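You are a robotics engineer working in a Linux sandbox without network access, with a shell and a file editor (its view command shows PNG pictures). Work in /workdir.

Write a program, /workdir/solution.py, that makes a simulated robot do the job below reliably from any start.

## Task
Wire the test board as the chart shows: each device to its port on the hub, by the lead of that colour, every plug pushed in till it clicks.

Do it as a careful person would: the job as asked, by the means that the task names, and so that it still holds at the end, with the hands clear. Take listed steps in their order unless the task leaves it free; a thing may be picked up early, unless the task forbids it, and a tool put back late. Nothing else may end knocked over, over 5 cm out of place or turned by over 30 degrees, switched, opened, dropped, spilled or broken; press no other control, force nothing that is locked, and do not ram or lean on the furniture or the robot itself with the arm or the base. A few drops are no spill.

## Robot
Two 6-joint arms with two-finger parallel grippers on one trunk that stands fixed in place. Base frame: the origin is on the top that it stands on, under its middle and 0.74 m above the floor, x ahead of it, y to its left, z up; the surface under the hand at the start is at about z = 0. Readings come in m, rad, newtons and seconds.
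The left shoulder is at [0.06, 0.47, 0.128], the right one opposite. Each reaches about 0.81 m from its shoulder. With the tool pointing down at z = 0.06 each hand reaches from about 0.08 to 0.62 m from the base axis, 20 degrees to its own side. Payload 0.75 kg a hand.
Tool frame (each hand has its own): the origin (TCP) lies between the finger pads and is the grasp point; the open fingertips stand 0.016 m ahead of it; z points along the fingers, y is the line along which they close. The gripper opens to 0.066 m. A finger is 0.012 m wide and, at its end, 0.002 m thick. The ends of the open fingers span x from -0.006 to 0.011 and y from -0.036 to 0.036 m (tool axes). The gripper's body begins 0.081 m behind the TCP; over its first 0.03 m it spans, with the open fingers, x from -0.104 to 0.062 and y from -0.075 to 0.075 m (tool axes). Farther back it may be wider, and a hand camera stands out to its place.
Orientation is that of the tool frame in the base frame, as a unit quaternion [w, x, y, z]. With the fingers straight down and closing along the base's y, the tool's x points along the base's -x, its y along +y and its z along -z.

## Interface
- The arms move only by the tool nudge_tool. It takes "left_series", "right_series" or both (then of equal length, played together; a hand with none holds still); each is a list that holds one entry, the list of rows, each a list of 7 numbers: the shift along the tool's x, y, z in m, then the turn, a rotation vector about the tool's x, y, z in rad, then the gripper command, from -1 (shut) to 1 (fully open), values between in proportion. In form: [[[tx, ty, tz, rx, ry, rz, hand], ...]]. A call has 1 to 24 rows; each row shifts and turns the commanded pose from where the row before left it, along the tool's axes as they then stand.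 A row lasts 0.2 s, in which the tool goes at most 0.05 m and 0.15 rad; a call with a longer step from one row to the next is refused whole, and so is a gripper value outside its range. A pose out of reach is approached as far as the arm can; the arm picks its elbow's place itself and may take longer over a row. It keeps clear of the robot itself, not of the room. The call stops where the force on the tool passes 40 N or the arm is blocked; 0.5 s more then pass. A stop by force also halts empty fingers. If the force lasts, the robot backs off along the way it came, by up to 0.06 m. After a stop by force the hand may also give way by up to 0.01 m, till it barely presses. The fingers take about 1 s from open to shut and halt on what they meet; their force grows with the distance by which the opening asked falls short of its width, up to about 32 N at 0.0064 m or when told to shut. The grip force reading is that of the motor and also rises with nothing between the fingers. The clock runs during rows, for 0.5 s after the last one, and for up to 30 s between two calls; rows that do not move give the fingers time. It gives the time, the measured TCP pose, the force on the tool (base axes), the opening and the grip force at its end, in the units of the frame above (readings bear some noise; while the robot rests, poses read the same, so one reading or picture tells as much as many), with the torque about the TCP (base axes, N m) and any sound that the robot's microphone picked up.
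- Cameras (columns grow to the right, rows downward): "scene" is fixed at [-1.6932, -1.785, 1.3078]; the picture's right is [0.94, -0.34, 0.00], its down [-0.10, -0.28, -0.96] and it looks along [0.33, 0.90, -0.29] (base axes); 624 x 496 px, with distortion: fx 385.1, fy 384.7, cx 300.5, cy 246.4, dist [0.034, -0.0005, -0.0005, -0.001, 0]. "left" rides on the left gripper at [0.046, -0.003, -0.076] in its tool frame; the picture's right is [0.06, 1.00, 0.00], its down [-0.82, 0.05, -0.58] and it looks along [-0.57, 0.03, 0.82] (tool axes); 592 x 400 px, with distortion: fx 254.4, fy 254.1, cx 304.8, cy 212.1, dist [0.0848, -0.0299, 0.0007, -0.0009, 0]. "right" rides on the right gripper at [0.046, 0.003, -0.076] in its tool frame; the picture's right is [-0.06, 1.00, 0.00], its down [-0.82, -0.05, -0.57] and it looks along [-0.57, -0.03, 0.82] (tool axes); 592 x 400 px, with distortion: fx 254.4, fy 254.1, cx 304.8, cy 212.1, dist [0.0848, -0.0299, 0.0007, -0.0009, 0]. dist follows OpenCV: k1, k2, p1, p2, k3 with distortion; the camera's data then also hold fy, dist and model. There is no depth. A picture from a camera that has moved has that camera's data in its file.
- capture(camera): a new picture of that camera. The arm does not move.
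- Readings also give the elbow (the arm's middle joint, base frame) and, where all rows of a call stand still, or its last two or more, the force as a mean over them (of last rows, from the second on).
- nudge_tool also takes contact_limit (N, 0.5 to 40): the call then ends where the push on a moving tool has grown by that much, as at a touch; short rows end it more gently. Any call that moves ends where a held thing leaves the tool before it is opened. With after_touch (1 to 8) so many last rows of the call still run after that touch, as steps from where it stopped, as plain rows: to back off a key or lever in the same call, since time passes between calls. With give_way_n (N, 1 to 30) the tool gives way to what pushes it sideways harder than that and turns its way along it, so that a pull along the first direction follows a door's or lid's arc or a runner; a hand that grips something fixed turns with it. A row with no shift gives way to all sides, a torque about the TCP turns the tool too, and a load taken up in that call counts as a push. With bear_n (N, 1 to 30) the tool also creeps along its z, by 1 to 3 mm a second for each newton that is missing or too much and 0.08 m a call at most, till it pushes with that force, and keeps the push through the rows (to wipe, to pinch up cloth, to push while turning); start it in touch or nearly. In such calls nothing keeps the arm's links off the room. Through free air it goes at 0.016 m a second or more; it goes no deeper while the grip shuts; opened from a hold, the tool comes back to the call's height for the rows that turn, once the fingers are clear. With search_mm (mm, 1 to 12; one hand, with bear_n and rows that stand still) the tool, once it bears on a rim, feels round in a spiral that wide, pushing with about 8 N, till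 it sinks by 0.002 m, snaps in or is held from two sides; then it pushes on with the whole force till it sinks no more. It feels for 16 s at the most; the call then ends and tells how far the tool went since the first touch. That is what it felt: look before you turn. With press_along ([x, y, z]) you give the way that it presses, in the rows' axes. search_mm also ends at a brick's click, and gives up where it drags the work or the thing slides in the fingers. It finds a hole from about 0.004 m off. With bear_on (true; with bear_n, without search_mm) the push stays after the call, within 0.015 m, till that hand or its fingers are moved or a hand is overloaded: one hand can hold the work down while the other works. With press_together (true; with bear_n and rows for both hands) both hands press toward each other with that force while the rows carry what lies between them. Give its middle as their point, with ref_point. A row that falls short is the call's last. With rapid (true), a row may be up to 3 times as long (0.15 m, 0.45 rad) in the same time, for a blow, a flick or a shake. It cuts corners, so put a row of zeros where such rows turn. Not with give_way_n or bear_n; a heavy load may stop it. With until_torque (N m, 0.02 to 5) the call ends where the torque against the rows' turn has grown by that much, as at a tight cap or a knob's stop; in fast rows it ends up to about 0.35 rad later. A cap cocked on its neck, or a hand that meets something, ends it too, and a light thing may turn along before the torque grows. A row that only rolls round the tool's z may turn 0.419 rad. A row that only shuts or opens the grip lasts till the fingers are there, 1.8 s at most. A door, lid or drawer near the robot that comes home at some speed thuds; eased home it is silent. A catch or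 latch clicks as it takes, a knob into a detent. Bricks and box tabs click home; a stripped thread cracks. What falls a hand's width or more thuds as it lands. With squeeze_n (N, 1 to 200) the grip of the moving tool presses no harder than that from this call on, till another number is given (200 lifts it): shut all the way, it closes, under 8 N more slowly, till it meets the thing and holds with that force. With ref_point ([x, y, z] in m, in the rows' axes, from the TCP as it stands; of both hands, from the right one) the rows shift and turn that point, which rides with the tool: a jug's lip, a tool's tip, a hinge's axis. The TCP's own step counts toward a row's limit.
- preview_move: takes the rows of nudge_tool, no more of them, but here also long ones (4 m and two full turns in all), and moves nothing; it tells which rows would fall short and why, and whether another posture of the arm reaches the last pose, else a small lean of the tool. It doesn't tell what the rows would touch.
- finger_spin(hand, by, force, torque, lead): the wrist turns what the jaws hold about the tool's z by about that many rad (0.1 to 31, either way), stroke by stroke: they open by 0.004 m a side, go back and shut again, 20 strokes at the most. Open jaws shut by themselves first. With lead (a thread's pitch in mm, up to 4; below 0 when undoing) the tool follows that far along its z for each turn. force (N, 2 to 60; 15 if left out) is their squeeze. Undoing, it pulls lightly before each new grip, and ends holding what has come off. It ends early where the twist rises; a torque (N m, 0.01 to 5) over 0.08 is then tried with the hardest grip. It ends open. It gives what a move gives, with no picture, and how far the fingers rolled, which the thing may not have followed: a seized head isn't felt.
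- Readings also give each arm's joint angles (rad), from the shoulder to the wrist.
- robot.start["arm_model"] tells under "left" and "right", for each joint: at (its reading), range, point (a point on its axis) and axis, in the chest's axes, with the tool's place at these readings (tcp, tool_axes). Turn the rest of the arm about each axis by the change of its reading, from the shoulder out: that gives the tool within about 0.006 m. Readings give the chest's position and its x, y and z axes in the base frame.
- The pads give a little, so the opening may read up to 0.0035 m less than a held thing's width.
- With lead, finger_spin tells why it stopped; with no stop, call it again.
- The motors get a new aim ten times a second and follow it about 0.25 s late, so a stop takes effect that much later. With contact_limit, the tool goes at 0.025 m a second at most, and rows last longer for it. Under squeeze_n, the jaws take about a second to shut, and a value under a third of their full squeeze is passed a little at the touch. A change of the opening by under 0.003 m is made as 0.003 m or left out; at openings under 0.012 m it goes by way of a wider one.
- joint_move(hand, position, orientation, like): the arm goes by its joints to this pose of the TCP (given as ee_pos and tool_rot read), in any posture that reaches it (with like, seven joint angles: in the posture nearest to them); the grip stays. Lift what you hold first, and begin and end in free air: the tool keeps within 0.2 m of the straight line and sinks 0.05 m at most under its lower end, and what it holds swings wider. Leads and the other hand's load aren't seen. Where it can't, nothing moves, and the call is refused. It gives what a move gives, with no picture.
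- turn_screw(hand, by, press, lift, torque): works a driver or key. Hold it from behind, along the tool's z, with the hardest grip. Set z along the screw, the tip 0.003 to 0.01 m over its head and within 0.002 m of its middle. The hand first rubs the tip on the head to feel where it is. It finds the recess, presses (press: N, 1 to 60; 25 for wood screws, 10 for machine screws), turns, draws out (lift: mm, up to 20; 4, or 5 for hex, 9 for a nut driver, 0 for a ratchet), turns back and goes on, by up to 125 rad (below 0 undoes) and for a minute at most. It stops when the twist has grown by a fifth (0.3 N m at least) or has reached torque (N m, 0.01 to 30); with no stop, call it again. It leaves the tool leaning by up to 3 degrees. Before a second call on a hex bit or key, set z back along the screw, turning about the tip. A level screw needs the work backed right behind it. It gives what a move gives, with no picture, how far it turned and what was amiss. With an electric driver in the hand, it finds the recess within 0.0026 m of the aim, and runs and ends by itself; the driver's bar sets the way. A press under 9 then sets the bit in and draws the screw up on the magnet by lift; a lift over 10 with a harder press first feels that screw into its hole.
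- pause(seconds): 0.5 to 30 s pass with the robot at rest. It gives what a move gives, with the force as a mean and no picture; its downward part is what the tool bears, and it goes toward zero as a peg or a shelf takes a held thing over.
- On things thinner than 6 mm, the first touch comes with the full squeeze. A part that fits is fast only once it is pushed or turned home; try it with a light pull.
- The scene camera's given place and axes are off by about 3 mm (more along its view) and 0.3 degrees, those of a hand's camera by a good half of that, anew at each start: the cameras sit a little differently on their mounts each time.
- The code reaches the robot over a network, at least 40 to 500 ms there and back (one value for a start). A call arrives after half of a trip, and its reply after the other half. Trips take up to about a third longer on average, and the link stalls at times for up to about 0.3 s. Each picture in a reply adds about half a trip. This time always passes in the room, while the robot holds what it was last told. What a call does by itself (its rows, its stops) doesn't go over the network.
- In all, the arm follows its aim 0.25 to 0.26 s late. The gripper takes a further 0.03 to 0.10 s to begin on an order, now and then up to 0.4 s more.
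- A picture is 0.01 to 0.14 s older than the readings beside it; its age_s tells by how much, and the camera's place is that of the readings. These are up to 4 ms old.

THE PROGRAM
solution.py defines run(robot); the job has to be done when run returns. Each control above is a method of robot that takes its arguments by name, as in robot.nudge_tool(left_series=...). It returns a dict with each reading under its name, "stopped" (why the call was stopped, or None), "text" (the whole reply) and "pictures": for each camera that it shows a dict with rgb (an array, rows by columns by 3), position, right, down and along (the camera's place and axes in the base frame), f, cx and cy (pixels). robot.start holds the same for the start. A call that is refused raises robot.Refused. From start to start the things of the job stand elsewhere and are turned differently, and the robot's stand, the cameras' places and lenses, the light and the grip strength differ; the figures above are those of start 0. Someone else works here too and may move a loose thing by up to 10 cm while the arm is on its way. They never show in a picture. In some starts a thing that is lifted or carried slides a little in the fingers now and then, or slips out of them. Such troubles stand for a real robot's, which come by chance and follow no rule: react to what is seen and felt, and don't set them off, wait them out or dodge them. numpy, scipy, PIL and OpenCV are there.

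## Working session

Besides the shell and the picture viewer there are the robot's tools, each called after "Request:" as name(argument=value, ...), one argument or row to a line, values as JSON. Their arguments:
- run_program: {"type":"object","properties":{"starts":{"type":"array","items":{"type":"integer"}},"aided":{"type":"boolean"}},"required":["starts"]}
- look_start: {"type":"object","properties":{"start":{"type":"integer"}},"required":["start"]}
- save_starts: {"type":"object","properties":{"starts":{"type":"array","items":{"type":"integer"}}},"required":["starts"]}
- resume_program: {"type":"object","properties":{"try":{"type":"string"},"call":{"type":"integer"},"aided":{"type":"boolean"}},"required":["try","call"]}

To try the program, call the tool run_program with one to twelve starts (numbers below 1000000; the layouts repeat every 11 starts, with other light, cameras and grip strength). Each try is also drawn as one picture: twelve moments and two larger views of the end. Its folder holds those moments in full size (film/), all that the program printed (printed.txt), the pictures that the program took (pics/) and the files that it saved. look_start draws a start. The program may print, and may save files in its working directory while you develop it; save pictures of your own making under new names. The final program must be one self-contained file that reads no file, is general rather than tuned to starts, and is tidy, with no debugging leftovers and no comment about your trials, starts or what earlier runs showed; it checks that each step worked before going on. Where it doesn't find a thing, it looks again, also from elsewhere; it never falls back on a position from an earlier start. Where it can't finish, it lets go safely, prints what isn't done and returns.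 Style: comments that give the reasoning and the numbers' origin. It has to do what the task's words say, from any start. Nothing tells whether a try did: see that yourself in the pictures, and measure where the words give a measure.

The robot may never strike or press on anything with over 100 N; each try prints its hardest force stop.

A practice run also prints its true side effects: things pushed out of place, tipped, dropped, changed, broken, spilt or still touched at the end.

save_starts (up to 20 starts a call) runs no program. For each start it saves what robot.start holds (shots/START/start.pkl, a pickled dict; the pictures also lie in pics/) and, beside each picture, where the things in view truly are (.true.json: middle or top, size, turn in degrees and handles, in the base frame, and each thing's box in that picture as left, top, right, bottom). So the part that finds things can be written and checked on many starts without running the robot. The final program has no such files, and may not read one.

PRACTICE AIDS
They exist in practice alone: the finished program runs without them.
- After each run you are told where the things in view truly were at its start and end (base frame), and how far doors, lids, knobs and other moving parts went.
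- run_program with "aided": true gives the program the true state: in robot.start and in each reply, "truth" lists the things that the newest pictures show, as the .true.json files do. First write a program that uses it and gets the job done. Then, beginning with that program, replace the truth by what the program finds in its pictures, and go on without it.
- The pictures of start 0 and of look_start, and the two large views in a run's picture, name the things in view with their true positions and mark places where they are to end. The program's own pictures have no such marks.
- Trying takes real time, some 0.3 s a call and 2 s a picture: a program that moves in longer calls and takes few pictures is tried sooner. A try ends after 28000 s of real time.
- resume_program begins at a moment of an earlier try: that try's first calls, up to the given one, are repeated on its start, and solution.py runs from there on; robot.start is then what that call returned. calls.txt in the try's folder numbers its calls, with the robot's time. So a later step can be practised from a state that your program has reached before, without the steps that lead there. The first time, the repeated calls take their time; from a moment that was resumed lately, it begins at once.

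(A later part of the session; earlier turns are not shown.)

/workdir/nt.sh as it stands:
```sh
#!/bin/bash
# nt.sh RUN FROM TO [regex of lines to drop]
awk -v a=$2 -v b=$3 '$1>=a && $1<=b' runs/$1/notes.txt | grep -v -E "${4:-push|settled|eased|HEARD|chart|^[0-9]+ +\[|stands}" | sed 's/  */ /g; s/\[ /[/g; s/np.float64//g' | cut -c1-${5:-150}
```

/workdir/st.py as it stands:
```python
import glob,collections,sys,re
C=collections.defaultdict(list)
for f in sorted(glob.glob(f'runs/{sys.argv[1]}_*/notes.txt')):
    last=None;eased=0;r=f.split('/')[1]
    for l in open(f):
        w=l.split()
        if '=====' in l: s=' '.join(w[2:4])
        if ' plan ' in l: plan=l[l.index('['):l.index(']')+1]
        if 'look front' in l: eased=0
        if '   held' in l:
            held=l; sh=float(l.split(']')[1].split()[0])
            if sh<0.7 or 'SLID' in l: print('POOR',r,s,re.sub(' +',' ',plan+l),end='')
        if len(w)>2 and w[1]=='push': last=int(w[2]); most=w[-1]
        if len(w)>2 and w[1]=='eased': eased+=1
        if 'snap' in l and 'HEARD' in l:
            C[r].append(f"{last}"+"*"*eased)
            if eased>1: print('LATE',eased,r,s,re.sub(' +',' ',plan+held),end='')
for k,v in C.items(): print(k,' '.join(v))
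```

Request:
run_program(
  starts=[15,17,18,19,20,21,22,24,27,34,36,41],
  aided=true,
)

```text
start 15: the program ran to its end; ended at 802 s after 370 calls; force stops 0; side effects: none; picture: runs/024_start15/film.png
truly, at the start (base frame, m): red lead middle [0.355, 0.307, 0.003]; red plug middle [0.456, 0.321, 0.007], turned -100.0 degrees; red plug middle [0.445, 0.26, 0.007], turned -100.0 degrees; yellow lead middle [0.255, 0.152, 0.003]; yellow plug middle [0.356, 0.175, 0.007], turned -95.0 degrees; yellow plug middle [0.351, 0.113, 0.007], turned -95.0 degrees; blue lead middle [0.249, -0.014, 0.004]; blue plug middle [0.348, 0.014, 0.007], turned -92.0 degrees; blue plug middle [0.347, -0.048, 0.007], turned -92.0 degrees; purple lead middle [0.35, -0.039, 0.003]; purple plug middle [0.448, -0.006, 0.007], turned -89.0 degrees; purple plug middle [0.449, -0.068, 0.007], turned -89.0 degrees; white lead middle [0.263, -0.172, 0.003]; white plug middle [0.361, -0.198, 0.007], turned -123.0 degrees; white plug middle [0.328, -0.25, 0.007], turned -123.0 degrees; orange lead middle [0.281, -0.373, 0.003]
truly, at the end (base frame, m): red lead middle [0.4, 0.174, 0.028]; red plug middle [0.481, 0.28, 0.04], turned -90.0 degrees; yellow lead middle [0.399, 0.102, 0.024]; yellow plug middle [0.483, 0.202, 0.04], turned -90.0 degrees; blue lead middle [0.388, 0.083, 0.02]; blue plug middle [0.483, 0.132, 0.04], turned -89.0 degrees; purple lead middle [0.393, -0.15, 0.025]; purple plug middle [0.483, -0.232, 0.04], turned -90.0 degrees; white lead middle [0.394, -0.218, 0.02]; white plug middle [0.481, -0.135, 0.04], turned -90.0 degrees; white plug middle [0.481, -0.302, 0.04], turned -91.0 degrees; orange lead middle [0.4, -0.271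, 0.024]; orange plug middle [0.481, -0.169, 0.04], turned -89.0 degrees; orange plug middle [0.481, -0.374, 0.04], turned -90.0 degrees
All leads are plugged in as the chart shows. {'=====': 13, 'FAILED': 1, 'STOPPED': 3, 'look front': 12, 'snap': 12}

start 17: the program ran to its end; ended at 706 s after 310 calls; force stops 0; side effects: none; picture: runs/024_start17/film.png
truly, at the start (base frame, m): red lead middle [0.341, 0.274, 0.003]; red plug middle [0.428, 0.326, 0.007], turned -77.0 degrees; red plug middle [0.443, 0.266, 0.007], turned -77.0 degrees; yellow lead middle [0.338, 0.165, 0.003]; yellow plug middle [0.441, 0.179, 0.007], turned -100.0 degrees; yellow plug middle [0.43, 0.118, 0.007], turned -100.0 degrees; blue lead middle [0.333, -0.015, 0.003]; blue plug middle [0.411, 0.054, 0.007], turned -66.0 degrees; blue plug middle [0.436, -0.003, 0.007], turned -66.0 degrees; purple lead middle [0.268, -0.125, 0.003]; purple plug middle [0.367, -0.097, 0.007], turned -92.0 degrees; purple plug middle [0.365, -0.159, 0.007], turned -92.0 degrees; white lead middle [0.332, -0.198, 0.003]; white plug middle [0.437, -0.202, 0.007], turned -117.0 degrees; white plug middle [0.409, -0.258, 0.007], turned -117.0 degrees; orange lead middle [0.311, -0.382, 0.003]
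truly, at the end (base frame, m): red lead middle [0.401, 0.174, 0.026]; red plug middle [0.481, 0.28, 0.04], turned -90.0 degrees; yellow lead middle [0.399, 0.102, 0.023]; yellow plug middle [0.483, 0.202, 0.04], turned -89.0 degrees; blue lead middle [0.419, 0.05, 0.039]; blue plug middle [0.482, 0.131, 0.04], turned -87.0 degrees; purple lead middle [0.393, -0.149, 0.023]; purple plug middle [0.483, -0.232, 0.04], turned -90.0 degrees; white lead middle [0.394, -0.224, 0.021]; white plug middle [0.481, -0.135, 0.04], turned -90.0 degrees; white plug middle [0.481, -0.302, 0.04], turned -90.0 degrees; orange lead middle [0.399, -0.271, 0.026]; orange plug middle [0.481, -0.374, 0.04], turned -90.0 degrees
All leads are plugged in as the chart shows. {'=====': 12, 'look front': 12, 'snap': 12}

start 18: the program ran to its end; ended at 619 s after 318 calls; force stops 0; side effects: none; picture: runs/024_start18/film.png
truly, at the start (base frame, m): red lead middle [0.114, 0.252, 0.003]; red plug middle [0.194, 0.315, 0.007], turned -70.0 degrees; red plug middle [0.215, 0.257, 0.007], turned -70.0 degrees; yellow lead middle [0.072, 0.154, 0.003]; yellow plug middle [0.164, 0.199, 0.007], turned -81.0 degrees; yellow plug middle [0.174, 0.138, 0.007], turned -81.0 degrees; blue lead middle [0.137, 0.054, 0.003]; blue plug middle [0.236, 0.083, 0.007], turned -91.0 degrees; blue plug middle [0.236, 0.021, 0.007], turned -91.0 degrees; purple lead middle [0.187, -0.055, 0.003]; purple plug middle [0.287, -0.029, 0.007], turned -93.0 degrees; purple plug middle [0.284, -0.091, 0.007], turned -93.0 degrees; white lead middle [0.081, -0.233, 0.003]; white plug middle [0.151, -0.159, 0.007], turned -62.0 degrees; white plug middle [0.181, -0.213, 0.007],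 turned -62.0 degrees; orange lead middle [0.127, -0.245, 0.004]
truly, at the end (base frame, m): red lead middle [0.251, 0.225, 0.024]; red plug middle [0.331, 0.33, 0.04], turned -89.0 degrees; red plug middle [0.331, 0.12, 0.04], turned -91.0 degrees; yellow lead middle [0.249, 0.152, 0.024]; yellow plug middle [0.333, 0.252, 0.04], turned -90.0 degrees; yellow plug middle [0.333, 0.051, 0.04], turned -90.0 degrees; blue lead middle [0.237, 0.134, 0.023]; blue plug middle [0.333, 0.182, 0.04], turned -90.0 degrees; blue plug middle [0.333, 0.085, 0.04], turned -90.0 degrees; purple lead middle [0.244, -0.099, 0.021]; purple plug middle [0.333, -0.017, 0.04], turned -90.0 degrees; purple plug middle [0.333, -0.182, 0.04], turned -90.0 degrees; white lead middle [0.243, -0.169, 0.023]; white plug middle [0.331, -0.085, 0.04], turned -90.0 degrees; white plug middle [0.331, -0.252, 0.04], turned -90.0 degrees; orange lead middle [0.249, -0.222, 0.028]
All leads are plugged in as the chart shows. {'=====': 12, 'look front': 12, 'snap': 12}

start 19: the program ran to its end; ended at 781 s after 363 calls; force stops 0; side effects: none; picture: runs/024_start19/film.png
truly, at the start (base frame, m): red lead middle [0.253, 0.33, 0.003]; red plug middle [0.353, 0.346, 0.007], turned -99.0 degrees; red plug middle [0.344, 0.284, 0.007], turned -99.0 degrees; yellow plug middle [0.248, 0.199, 0.007], turned -109.0 degrees; yellow plug middle [0.227, 0.14, 0.007], turned -109.0 degrees; blue lead middle [0.195, 0.042, 0.003]; blue plug middle [0.295, 0.068, 0.007], turned -93.0 degrees; blue plug middle [0.292, 0.006, 0.007], turned -92.0 degrees; purple lead middle [0.228, -0.052, 0.003]; purple plug middle [0.331, -0.041, 0.007], turned -102.0 degrees; purple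 plug middle [0.318, -0.102, 0.007], turned -102.0 degrees; white lead middle [0.142, -0.172, 0.003]; orange lead middle [0.23, -0.228, 0.003]; orange plug middle [0.336, -0.212, 0.007], turned -121.0 degrees; orange plug middle [0.304, -0.265, 0.007], turned -121.0 degrees; wiring chart middle [0.641, 0.041, 0.133], turned -90.0 degrees
truly, at the end (base frame, m): red lead middle [0.301, 0.225, 0.025]; red plug middle [0.381, 0.33, 0.04], turned -90.0 degrees; yellow lead middle [0.3, 0.152, 0.022]; yellow plug middle [0.383, 0.252, 0.04], turned -90.0 degrees; blue lead middle [0.287, 0.134, 0.023]; blue plug middle [0.383, 0.182, 0.04], turned -90.0 degrees; purple lead middle [0.294, -0.099, 0.02]; white lead middle [0.308, -0.177, 0.04]; white plug middle [0.381, -0.085, 0.04], turned -90.0 degrees; orange lead middle [0.303, -0.231, 0.025]; orange plug middle [0.381, -0.119, 0.039], turned -90.0 degrees; orange plug middle [0.381, -0.324, 0.04], turned -90.0 degrees
All leads are plugged in as the chart shows. {'=====': 13, 'pop': 1, 'look front': 13, 'snap': 13}

start 20: the program ran to its end; ended at 697 s after 310 calls; force stops 0; side effects: none; picture: runs/024_start20/film.png
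truly, at the start (base frame, m): red lead middle [0.283, 0.356, 0.003]; red plug middle [0.376, 0.397, 0.007], turned -85.0 degrees; red plug middle [0.382, 0.335, 0.007], turned -84.0 degrees; yellow lead middle [0.226, 0.167, 0.003]; yellow plug middle [0.327, 0.19, 0.007], turned -95.0 degrees; yellow plug middle [0.322, 0.128, 0.007], turned -95.0 degrees; blue lead middle [0.298, 0.151, 0.004]; blue plug middle [0.401, 0.165, 0.007], turned -101.0 degrees; blue plug middle [0.389, 0.104, 0.007], turned -101.0 degrees; purple lead middle [0.234, -0.038, 0.003]; purple plug middle [0.337, -0.03, 0.007], turned -103.0 degrees; purple plug middle [0.324, -0.09, 0.007], turned -103.0 degrees; white lead middle [0.252, -0.212, 0.003]; white plug middle [0.339, -0.16, 0.007], turned -77.0 degrees; white plug middle [0.353, -0.22, 0.007], turned -77.0 degrees; orange lead middle [0.303, -0.396, 0.003]
truly, at the end (base frame, m): red lead middle [0.351, 0.224, 0.027]; red plug middle [0.431, 0.33, 0.04], turned -90.0 degrees; yellow lead middle [0.349, 0.152, 0.024]; yellow plug middle [0.433, 0.252, 0.04], turned -90.0 degrees; blue lead middle [0.338, 0.132, 0.02]; blue plug middle [0.433, 0.182, 0.04], turned -90.0 degrees; purple lead middle [0.344, -0.098, 0.02]; white lead middle [0.344, -0.169, 0.021]; white plug middle [0.431, -0.252, 0.04], turned -90.0 degrees; orange lead middle [0.349, -0.221, 0.025]; orange plug middle [0.431, -0.119, 0.04], turned -90.0 degrees; orange plug middle [0.431, -0.324, 0.04], turned -90.0 degrees
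All leads are plugged in as the chart shows. {'=====': 13, 'look front': 12, 'snap': 12, 'put down': 1}

start 21: the program ran to its end; ended at 803 s after 359 calls; force stops 0; side effects: none; picture: runs/024_start21/film.png
truly, at the start (base frame, m): red lead middle [0.205, 0.238, 0.003]; yellow lead middle [0.191, 0.107, 0.003]; yellow plug middle [0.293, 0.124, 0.007], turned -98.0 degrees; yellow plug middle [0.285, 0.063, 0.007], turned -97.0 degrees; blue lead middle [0.17, -0.009, 0.003]; blue plug middle [0.27, 0.018, 0.007], turned -92.0 degrees; blue plug middle [0.267, -0.044, 0.007], turned -92.0 degrees; purple lead middle [0.222, -0.128, 0.003]; purple plug middle [0.317, -0.089, 0.007], turned -86.0 degrees; purple plug middle [0.322, -0.151, 0.007], turned -86.0 degrees; white lead middle [0.259, -0.257, 0.003]; white plug middle [0.357, -0.23, 0.007], turned -93.0 degrees; white plug middle [0.354, -0.292, 0.007], turned -93.0 degrees; orange lead middle [0.266, -0.513, 0.003]; orange plug middle [0.344, -0.448, 0.007], turned -68.0 degrees; orange plug middle [0.368, -0.505, 0.007], turned -68.0 degrees
truly, at the end (base frame, m): red lead middle [0.3, 0.125, 0.028]; red plug middle [0.381, 0.23, 0.04], turned -90.0 degrees; red plug middle [0.381, 0.019, 0.04], turned -90.0 degrees; yellow lead middle [0.299, 0.052, 0.024]; yellow plug middle [0.383, 0.152, 0.04], turned -90.0 degrees; yellow plug middle [0.383, -0.049, 0.04], turned -90.0 degrees; blue lead middle [0.288, 0.034, 0.02]; blue plug middle [0.383, 0.082, 0.04], turned -90.0 degrees; blue plug middle [0.383, -0.015, 0.04], turned -90.0 degrees; purple lead middle [0.293, -0.2, 0.024]; purple plug middle [0.383, -0.117, 0.04], turned -90.0 degrees; purple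 plug middle [0.383, -0.282, 0.04], turned -90.0 degrees; white lead middle [0.293, -0.268, 0.02]; white plug middle [0.381, -0.185, 0.04], turned -90.0 degrees; white plug middle [0.38, -0.352, 0.04], turned -91.0 degrees; orange lead middle [0.3, -0.321, 0.024]
All leads are plugged in as the chart shows. {'=====': 13, 'rescue': 2, 'look front': 12, 'snap': 12, 'put down': 1}

start 22: the program ran to its end; ended at 652 s after 342 calls; force stops 0; side effects: none; picture: runs/024_start22/film.png
truly, at the start (base frame, m): red lead middle [0.204, 0.33, 0.003]; red plug middle [0.302, 0.359, 0.007], turned -91.0 degrees; red plug middle [0.3, 0.297, 0.007], turned -91.0 degrees; blue lead middle [0.206, 0.113, 0.003]; blue plug middle [0.3, 0.17, 0.007], turned -97.0 degrees; blue plug middle [0.292, 0.108, 0.007], turned -97.0 degrees; purple lead middle [0.117, -0.026, 0.003]; white lead middle [0.205, -0.144, 0.003]; white plug middle [0.284, -0.072, 0.007], turned -77.0 degrees; white plug middle [0.298, -0.132, 0.007], turned -77.0 degrees; orange plug middle [0.261, -0.329, 0.007], turned -111.0 degrees; orange plug middle [0.239, -0.387, 0.007], turned -111.0 degrees; wiring chart middle [0.577, -0.059, 0.133], turned -88.0 degrees
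truly, at the end (base frame, m): red lead middle [0.251, 0.224, 0.026]; red plug middle [0.331, 0.33, 0.04], turned -90.0 degrees; yellow lead middle [0.249, 0.152, 0.025]; yellow plug middle [0.333, 0.252, 0.04], turned -90.0 degrees; blue lead middle [0.246, 0.107, 0.021]; blue plug middle [0.333, 0.182, 0.04], turned -90.0 degrees; purple lead middle [0.243, -0.099, 0.023]; purple plug middle [0.333, -0.017, 0.04], turned -90.0 degrees; purple plug middle [0.333, -0.182, 0.04], turned -90.0 degrees; white lead middle [0.246, -0.178, 0.021]; white plug middle [0.331, -0.085, 0.04], turned -90.0 degrees; white plug middle [0.331, -0.252, 0.04], turned -90.0 degrees; orange lead middle [0.254, -0.226, 0.022]; orange plug middle [0.331, -0.119, 0.04], turned -90.0 degrees; orange plug middle [0.33, -0.324, 0.04], turned -90.0 degrees
All leads are plugged in as the chart shows. {'=====': 13, 'look front': 12, 'snap': 12, 'put down': 1}

start 24: the program ran to its end; ended at 842 s after 374 calls; force stops 0; side effects: none; picture: runs/024_start24/film.png
truly, at the start (base frame, m): red lead middle [0.173, 0.322, 0.004]; red plug middle [0.258, 0.374, 0.007], turned -77.0 degrees; red plug middle [0.277, 0.314, 0.007], turned -81.0 degrees; yellow lead middle [0.166, 0.284, 0.004]; yellow plug middle [0.267, 0.255, 0.007], turned -119.0 degrees; yellow plug middle [0.231, 0.208, 0.007], turned -122.0 degrees; blue lead middle [0.242, 0.178, 0.003]; blue plug middle [0.343, 0.213, 0.007], turned -116.0 degrees; blue plug middle [0.317, 0.157, 0.007], turned -116.0 degrees; purple lead middle [0.205, -0.047, 0.003]; purple plug middle [0.3, -0.007, 0.007], turned -85.0 degrees; purple plug middle [0.305, -0.069, 0.007], turned -85.0 degrees; white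 lead middle [0.174, -0.128, 0.003]; white plug middle [0.273, -0.105, 0.007], turned -94.0 degrees; white plug middle [0.268, -0.166, 0.007], turned -94.0 degrees; orange lead middle [0.185, -0.228, 0.003]
truly, at the end (base frame, m): red lead middle [0.3, 0.275, 0.027]; red plug middle [0.381, 0.38, 0.04], turned -90.0 degrees; yellow lead middle [0.299, 0.202, 0.025]; yellow plug middle [0.383, 0.302, 0.04], turned -90.0 degrees; blue lead middle [0.302, 0.15, 0.022]; blue plug middle [0.383, 0.232, 0.04], turned -90.0 degrees; purple lead middle [0.294, -0.047, 0.02]; purple plug middle [0.383, 0.033, 0.04], turned -90.0 degrees; white lead middle [0.294, -0.121, 0.022]; orange lead middle [0.299, -0.171, 0.025]; orange plug middle [0.381, -0.274, 0.04], turned -90.0 degrees
All leads are plugged in as the chart shows. {'=====': 14, 'rescue': 1, 'look front': 14, 'snap': 12, 'put down': 2}

start 27: the program ran to its end; ended at 670 s after 340 calls; force stops 0; side effects: none; picture: runs/024_start27/film.png
truly, at the start (base frame, m): red lead middle [0.137, 0.321, 0.003]; red plug middle [0.221, 0.378, 0.007], turned -74.0 degrees; red plug middle [0.238, 0.318, 0.007], turned -74.0 degrees; yellow lead middle [0.158, 0.205, 0.003]; yellow plug middle [0.25, 0.251, 0.007], turned -81.0 degrees; yellow plug middle [0.26, 0.19, 0.007], turned -81.0 degrees; blue lead middle [0.155, 0.083, 0.003]; blue plug middle [0.25, 0.121, 0.007], turned -85.0 degrees; blue plug middle [0.255, 0.059, 0.007], turned -85.0 degrees; purple lead middle [0.12, -0.039, 0.003]; purple plug middle [0.219, -0.011, 0.007], turned -92.0 degrees; purple plug middle [0.218, -0.073, 0.007], turned -92.0 degrees; white lead middle [0.155, -0.172, 0.003]; white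 plug middle [0.245, -0.124, 0.007], turned -79.0 degrees; white plug middle [0.256, -0.184, 0.007], turned -79.0 degrees; orange lead middle [0.137, -0.288, 0.003]
truly, at the end (base frame, m): red lead middle [0.251, 0.275, 0.024]; red plug middle [0.331, 0.38, 0.04], turned -89.0 degrees; red plug middle [0.331, 0.169, 0.04], turned -90.0 degrees; yellow lead middle [0.25, 0.201, 0.021]; yellow plug middle [0.333, 0.302, 0.04], turned -90.0 degrees; yellow plug middle [0.333, 0.101, 0.04], turned -90.0 degrees; blue lead middle [0.238, 0.184, 0.022]; blue plug middle [0.333, 0.232, 0.04], turned -90.0 degrees; blue plug middle [0.333, 0.135, 0.04], turned -90.0 degrees; purple lead middle [0.244, -0.049, 0.02]; purple plug middle [0.333, 0.033, 0.04], turned -90.0 degrees; purple plug middle [0.333, -0.132, 0.04], turned -90.0 degrees; white lead middle [0.244, -0.118, 0.022]; white plug middle [0.331, -0.035, 0.04], turned -90.0 degrees; white plug middle [0.331, -0.202, 0.04], turned -90.0 degrees; orange lead middle [0.249, -0.171, 0.026]
All leads are plugged in as the chart shows. {'=====': 12, 'look front': 12, 'snap': 12}

start 34: the program ran to its end; ended at 952 s after 613 calls; force stops 1, the hardest at 40 N; side effects: none; picture: runs/024_start34/film.png
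truly, at the start (base frame, m): red lead middle [0.053, 0.274, 0.003]; purple lead middle [0.123, -0.039, 0.003]; white lead middle [0.052, -0.21, 0.003]; wiring chart middle [0.515, -0.134, 0.133], turned -91.0 degrees
truly, at the end (base frame, m): red lead middle [0.201, 0.225, 0.026]; red plug middle [0.281, 0.33, 0.04], turned -90.0 degrees; yellow lead middle [0.199, 0.152, 0.023]; yellow plug middle [0.283, 0.252, 0.04], turned -90.0 degrees; blue lead middle [0.209, 0.099, 0.022]; blue plug middle [0.283, 0.182, 0.04], turned -90.0 degrees; purple lead middle [0.193, -0.099, 0.023]; purple plug middle [0.283, -0.182, 0.04], turned -90.0 degrees; white lead middle [0.194, -0.17, 0.021]; white plug middle [0.281, -0.085, 0.04], turned -90.0 degrees; white plug middle [0.281, -0.252, 0.04], turned -90.0 degrees; orange lead middle [0.207, -0.233, 0.022]; orange plug middle [0.281, -0.119, 0.04], turned -89.0 degrees; orange plug middle [0.281, -0.324, 0.041], turned -90.0 degrees; wiring chart middle [0.515, -0.134, 0.133], turned -91.0 degrees
All leads are plugged in as the chart shows. {'=====': 15, 'FAILED': 1, 'STOPPED': 1, 'SLID': 1, 'look front': 13, 'snap': 12, 'put down': 2, 'tow ': 1}

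start 36: the program ran to its end; ended at 309 s after 140 calls; force stops 0; side effects: blue lead is still touched; picture: runs/024_start36/film.png
truly, at the start (base frame, m): red lead middle [0.042, 0.211, 0.003]; yellow lead middle [0.13, 0.079, 0.003]; blue lead middle [0.121, -0.021, 0.003]; blue plug middle [0.215, 0.02, 0.007], turned -83.0 degrees; blue plug middle [0.223, -0.041, 0.007], turned -83.0 degrees; purple lead middle [0.125, -0.117, 0.003]; purple plug middle [0.228, -0.123, 0.007], turned -111.0 degrees; white plug middle [0.228, -0.344, 0.007], turned -93.0 degrees; orange lead middle [-0.026, -0.318, 0.003]; orange plug middle [0.072, -0.29, 0.007], turned -92.0 degrees; wiring chart middle [0.522, -0.162, 0.133], turned -89.0 degrees
truly, at the end (base frame, m): red lead middle [0.042, 0.211, 0.003]; yellow lead middle [0.162, 0.129, 0.013]; yellow plug middle [0.283, 0.152, 0.04], turned -90.0 degrees; yellow plug middle [0.203, 0.022, 0.007], turned -132.0 degrees; blue lead middle [0.193, 0.014, 0.038]; blue plug middle [0.282, 0.081, 0.04], turned -87.0 degrees; blue plug middle [0.283, -0.015, 0.04], turned -89.0 degrees; purple lead middle [0.125, -0.117, 0.003]; purple plug middle [0.228, -0.123, 0.007], turned -111.0 degrees; white plug middle [0.228, -0.344, 0.007], turned -93.0 degrees; orange lead middle [-0.026, -0.318, 0.003]; orange plug middle [0.072, -0.29, 0.007], turned -92.0 degrees; wiring chart middle [0.522, -0.162, 0.133], turned -89.0 degrees
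CAPPED {'=====': 5, 'FAILED': 10, 'STOPPED': 12, 'SLID': 1, 'look front': 4, 'snap': 3, 'put down': 1}

start 41: the program ran to its end; ended at 642 s after 302 calls; force stops 0; side effects: none; picture: runs/024_start41/film.png
truly, at the start (base frame, m): red lead middle [0.253, 0.33, 0.003]; red plug middle [0.354, 0.345, 0.007], turned -99.0 degrees; red plug middle [0.344, 0.284, 0.007], turned -99.0 degrees; yellow lead middle [0.145, 0.202, 0.003]; yellow plug middle [0.248, 0.199, 0.007], turned -109.0 degrees; blue lead middle [0.195, 0.042, 0.003]; blue plug middle [0.295, 0.068, 0.007], turned -93.0 degrees; blue plug middle [0.292, 0.006, 0.007], turned -93.0 degrees; purple lead middle [0.228, -0.052, 0.003]; purple plug middle [0.331, -0.042, 0.007], turned -102.0 degrees; purple plug middle [0.318, -0.102, 0.007], turned -102.0 degrees; white lead middle [0.142, -0.172, 0.003]; orange lead middle [0.23, -0.228, 0.003]; orange plug middle [0.336, -0.212, 0.007], turned -121.0 degrees; orange plug middle [0.304, -0.265, 0.007], turned -121.0 degrees; wiring chart middle [0.641, 0.04, 0.133], turned -90.0 degrees
truly, at the end (base frame, m): red lead middle [0.301, 0.226, 0.024]; red plug middle [0.381, 0.33, 0.04], turned -90.0 degrees; yellow lead middle [0.3, 0.152, 0.022]; yellow plug middle [0.383, 0.252, 0.04], turned -90.0 degrees; blue plug middle [0.383, 0.182, 0.04], turned -90.0 degrees; purple lead middle [0.293, -0.098, 0.022]; white lead middle [0.294, -0.168, 0.022]; white plug middle [0.381, -0.085, 0.04], turned -90.0 degrees; orange lead middle [0.304, -0.23, 0.024]; orange plug middle [0.381, -0.119, 0.04], turned -90.0 degrees; orange plug middle [0.381, -0.324, 0.04], turned -90.0 degrees
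All leads are plugged in as the chart shows. {'=====': 13, 'rescue': 1, 'look front': 12, 'snap': 12, 'put down': 1}
```

```bash
cd /workdir; cp solution.py old/solution_024_debug.py; ./nt.sh 024_start36 22 400 'again|push |pushed|stands|chart|look|wider|^[0-9]+ +\[|HEARD' 150 | head -50; python st.py 024 | grep -v "^024"; grep -E "FAILED|STOPPED|pop" runs/024_start{15,19,34}/notes.txt | cut -c1-190
```

```text
22 seen yellow [-77. 230.4 6.5 -0.5 12.1] 0.97 [-63.4 170. 6.8 -0.1 11.6] 0.87
22 ===== yellow drive [-77. 230.4 6.5 -0.5 -0.5 12.1] 09:04:30
23 plan left [20. -1. 0. 28. 0.] clutter 0.0 plain 0.0 bend 2.02
23 settled 0 [1.8 1.6 -1. 0.2 0.2 -0.1] [0.2 -1.6 2.8]
23 settled 2 [0.4 0.8 -0.4 0.4 -0.1 0. ] [-0.5 2. -3.1]
23 grip 0.0138 [0.9 0.4 13.5 0.1 -159.2 -0. ]
23 back 0 [0.0, 0.0, 0.0, 0.0, 0.0]
24 held [-0.1 -0.3 0. -0.1 0.1 0. ] 1.0 [-0.1 -0.3 0. -0.1 0.1 0. ] 1.0 
24 settled 0 [-1.1 0.1 -0.4 -0.1 -0.1 0.2] [-3.2 5.3 -0.1]
24 eased [0.7 0.7 -0.1 -0.6 0.1 -0.1] [-4.2 5.1 0.6]
25 seen yellow [-59.7 173. 6.8 0.1 -12.9] 0.85
25 seen purple [-68.1 -22.4 6.4 -0.9 -21.9] 0.98
25 ===== yellow 2 [-59.7 173. 6.8 0.1 -0.2 -12.9] 09:05:38
26 plan right [28. -1. 0. 28. 0.] clutter 0.1 plain 0.19 bend 1.65
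26 settled 1 [0.2 1.8 0.5 0.2 -0. 0.2] [1.7 6.5 0.6]
26 settled 2 [0.6 -1.4 -5.4 -0.4 -0.1 -0.2] [1.3 14.9 -1.7]
26 FAILED ('yellow',) the fingers did not get down beside the plug
27 seen yellow [-59.8 173. 6.8 0.1 -12.5] 0.85
27 seen purple [-68.1 -22.5 6.4 -0.9 -22.1] 0.97
27 ===== yellow 2 [-59.8 173. 6.8 0.1 -0.2 -12.5] 09:06:26
28 plan right [20. -9. 0. 28. 0.] clutter 0.11 plain 0.19 bend 1.6
28 settled 0 [-1.8 -0.6 1.4 -0.3 -0.1 0.3] [0.9 2. 2.9]
28 settled 0 [0.8 -0.8 0.5 -0. -0.1 0.2] [-0.3 2.1 1.7]
28 grip 0.0138 [-3.9 -0. 19.5 0.4 -159.2 -0.1]
28 back 0 [0.19, 0.21, 0.25, 0.24, 0.31]
29 held [-0.8 -0.3 0.7 -0.3 -0.3 -0.1] 0.64 [0.1 0.1 8.9 -2.7 28.8 -1.9] 0.81 SLID
29 put down [-90. 131. 7.] 0.53
29 STOPPED None [-117.6 130.4 26.2]
29 FAILED ('yellow',) the arm can't get there
29 STOPPED None [-117.6 130.6 26.5]
29 FAILED ('yellow',) the arm can't get there
29 STOPPED None [-117.6 130.7 26.6]
29 FAILED ('yellow',) the arm can't get there
29 STOPPED None [-117.7 130.6 26.7]
29 FAILED ('red',) the arm can't get there
29 STOPPED None [-117.5 130.6 26.9]
29 FAILED ('red',) the arm can't get there
29 STOPPED None [-117.5 130.6 27. ]
29 FAILED ('red',) the arm can't get there
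29 STOPPED None [-117.5 130.7 27.1]
29 FAILED ('red',) the arm can't get there
29 STOPPED None [-117.5 130.7 27.1]
29 FAILED ('red',) the arm can't get there
29 STOPPED None [-117.5 130.8 27.2]
29 FAILED ('red',) the arm can't get there
POOR 024_start15 white camera [12. -1. 0. 28. 0.]26 held [-0.6 1.4 1.3 -0. -0.1 1.4] 0.63 [-1.3 1.3 4.5 -0.2 6.5 1.4] 0.75 
LATE 4 024_start15 yellow 2 [20. 2. 0. 28. 0.]53 held [-0.5 1. 0.6 0. -0.2 -0.3] 0.99 [-0.8 1. 1.4 -0.1 -2.3 -0.2] 1.0 
POOR 024_start19 purple sensor [12. 2. 0. 28. 0.]49 held [-0.6 -0.4 0.7 -0.6 0.3 1.5] 0.47 [-1. -0.4 1.3 -0.7 0.8 1.4] 0.5 
POOR 024_start20 white camera [20. -1. 0. 28. 0.]44 held [-1.4 -0. -0.1 0.3 0.3 0. ] 0.67 [-1.4 0. -0.5 0.3 -0.4 -0.3] 0.64 
POOR 024_start21 white camera [20. -1. 0. 28. 0.]43 held [-0.7 0.7 -0.4 0.3 -0. 0.1] 0.62 [-0.7 0.7 -1.4 0.4 -6.6 -0.1] 0.6 
POOR 024_start22 white camera [20. -1. 0. 28. 0.]42 held [-1.1 -0.8 -0.3 -0.2 0.1 0.2] 0.62 [ -0.7 -0.8 -2.7 0.4 -20.6 0.2] 0.63 
LATE 2 024_start24 blue arm [20. -5. 0. 28. 0.]18 held [-0.5 0.7 0.6 -0.7 0. 0.1] 0.88 [-0.8 0.7 1.2 -0.6 -1.1 0. ] 0.88 
POOR 024_start27 white camera [20. -1. 0. 28. 0.]43 held [-0.4 0.5 0.1 -0.5 0.2 -0.7] 0.64 [-0.4 0.5 0.1 -0.4 0.6 -1. ] 0.65 
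POOR 024_start34 purple sensor [20. -9. 0. 28. 0.]38 held [-1. 0.4 1. -1.1 0.5 -0. ] 0.78 [-3.1 0.3 5.3 -0.5 -5.4 0.1] 0.97 SLID
LATE 3 024_start36 blue 1 [12. -1. 0. 28. 0.]21 held [-0.5 -0.4 0.6 0.5 -0.1 0.6] 0.93 [-0.8 -0.5 1.4 0.2 -2.9 0.6] 0.93 
POOR 024_start36 yellow 2 [20. -9. 0. 28. 0.]29 held [-0.8 -0.3 0.7 -0.3 -0.3 -0.1] 0.64 [ 0.1 0.1 8.9 -2.7 28.8 -1.9] 0.81 SLID
runs/024_start15/notes.txt:49 FAILED ('yellow',) the fingers did not get down beside the plug
runs/024_start15/notes.txt:53 STOPPED stopped in row 12 (left hand): the arm was blocked; the commanded pose is now the measured one [-19.9  50.1  53.5]
runs/024_start15/notes.txt:53 STOPPED stopped in row 12 (left hand): the arm was blocked; the commanded pose is now the measured one [-19.3  50.7  55.1]
runs/024_start15/notes.txt:53 STOPPED stopped in row 6 (left hand): the arm was blocked; the commanded pose is now the measured one [-14.7  50.7  54.8]
runs/024_start19/notes.txt:49 HEARD pop
runs/024_start34/notes.txt:25 STOPPED stopped in row 2 (right hand): the force on the tool passed its limit at 40 N (the readings are from after the stop); the commanded pose is now the meas
runs/024_start34/notes.txt:25 FAILED ('white',) stopped in row 2 (right hand): the force on the tool passed its limit at 40 N (the readings are from after the stop); the commanded pose is no
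```

View /workdir/runs/024_start36/film.png

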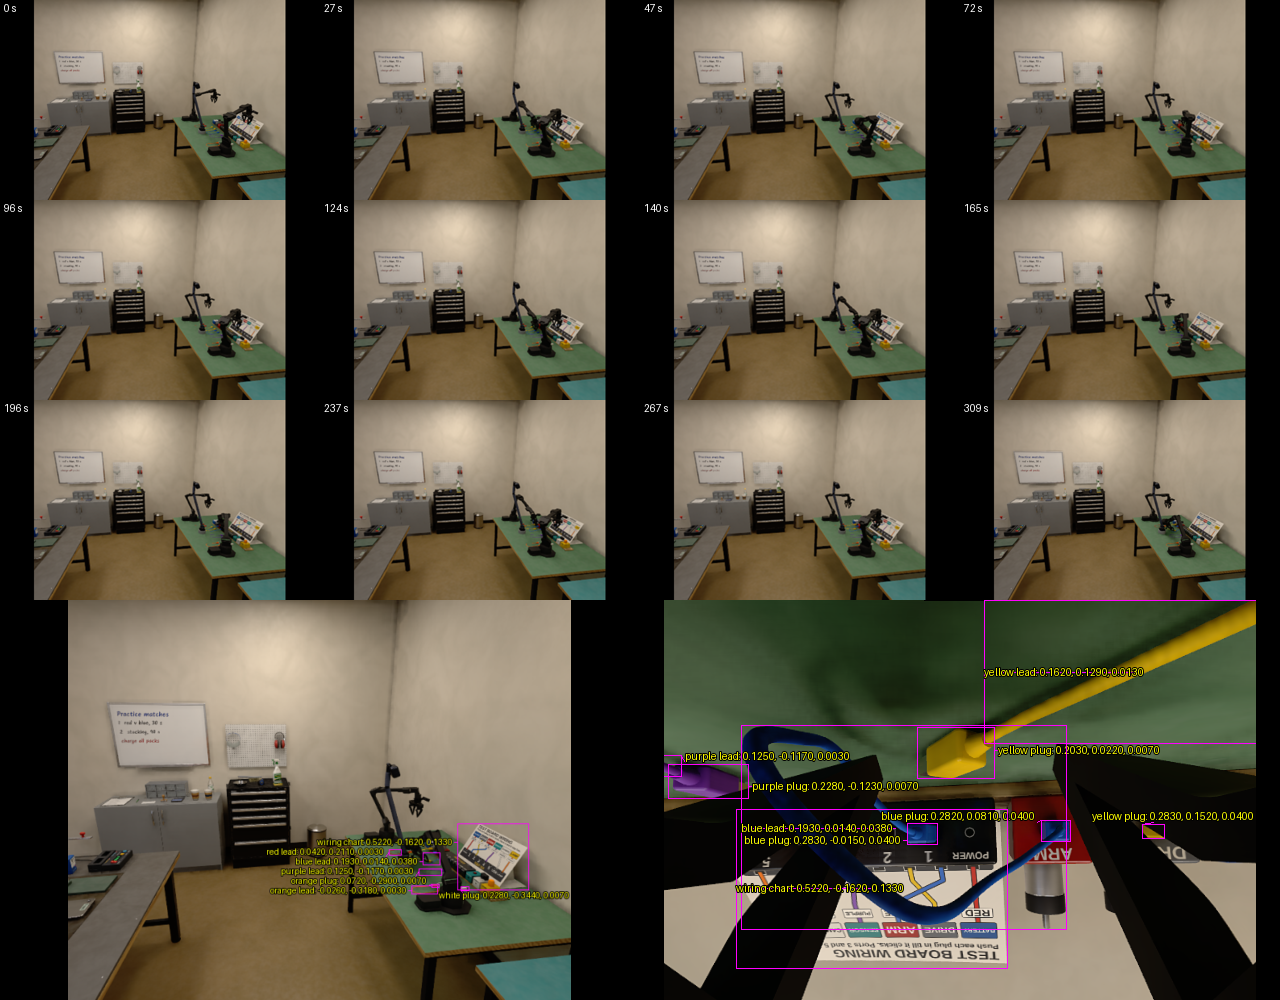

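```bash
cd /workdir && ls && wc -l core.py job.py && cat nt.sh && ls runs | tail -15
```

```text
__pycache__
act.py
ba2.pkl
ba2.py
bposes.pkl
build.py
c1.py
c2.py
c3.py
c4.py
cal.pkl
cam.py
col.pkl
col1.py
col2.py
core.py
dbg1.py
dev.py
dev_solution.py
ds.py
ds_013_start4.pkl
ds_013_start6.pkl
ds_013_start9.pkl
ds_014_start0.pkl
ds_014_start1.pkl
ds_014_start2.pkl
ds_014_start3.pkl
e1.py
e2.py
e3.py
e4.py
e5.py
e6.py
ev.py
f1.py
f2.py
geo.py
h1.py
h2.py
h3.py
hf.py
hs.py
hs2.py
hs3.py
job.py
k1.py
k2.py
k3.py
k4.py
k5.py
k6.py
kin.py
lay.py
layouts.pkl
nt.sh
old
ortho.png
ortho.py
ov.py
pics
plane.pkl
plugobs.pkl
r1.py
runs
s1.py
s2.py
s3.py
s4.py
s5.py
s6.py
sfm.pkl
sfm.py
sfm_tr.py
shots
solution.py
st.py
start0
t1.py
t2.py
t3.py
t4.py
tr.py
tracks.pkl
v
vw.py
  684 core.py
  705 job.py
 1389 total
#!/bin/bash
# nt.sh RUN FROM TO [regex of lines to drop]
awk -v a=$2 -v b=$3 '$1>=a && $1<=b' runs/$1/notes.txt | grep -v -E "${4:-push|settled|eased|HEARD|chart|^[0-9]+ +\[|stands}" | sed 's/  */ /g; s/\[ /[/g; s/np.float64//g' | cut -c1-${5:-150}
023_start25
023_start26
023_start4
024_start15
024_start17
024_start18
024_start19
024_start20
024_start21
024_start22
024_start24
024_start27
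024_start34
024_start36
024_start41
```

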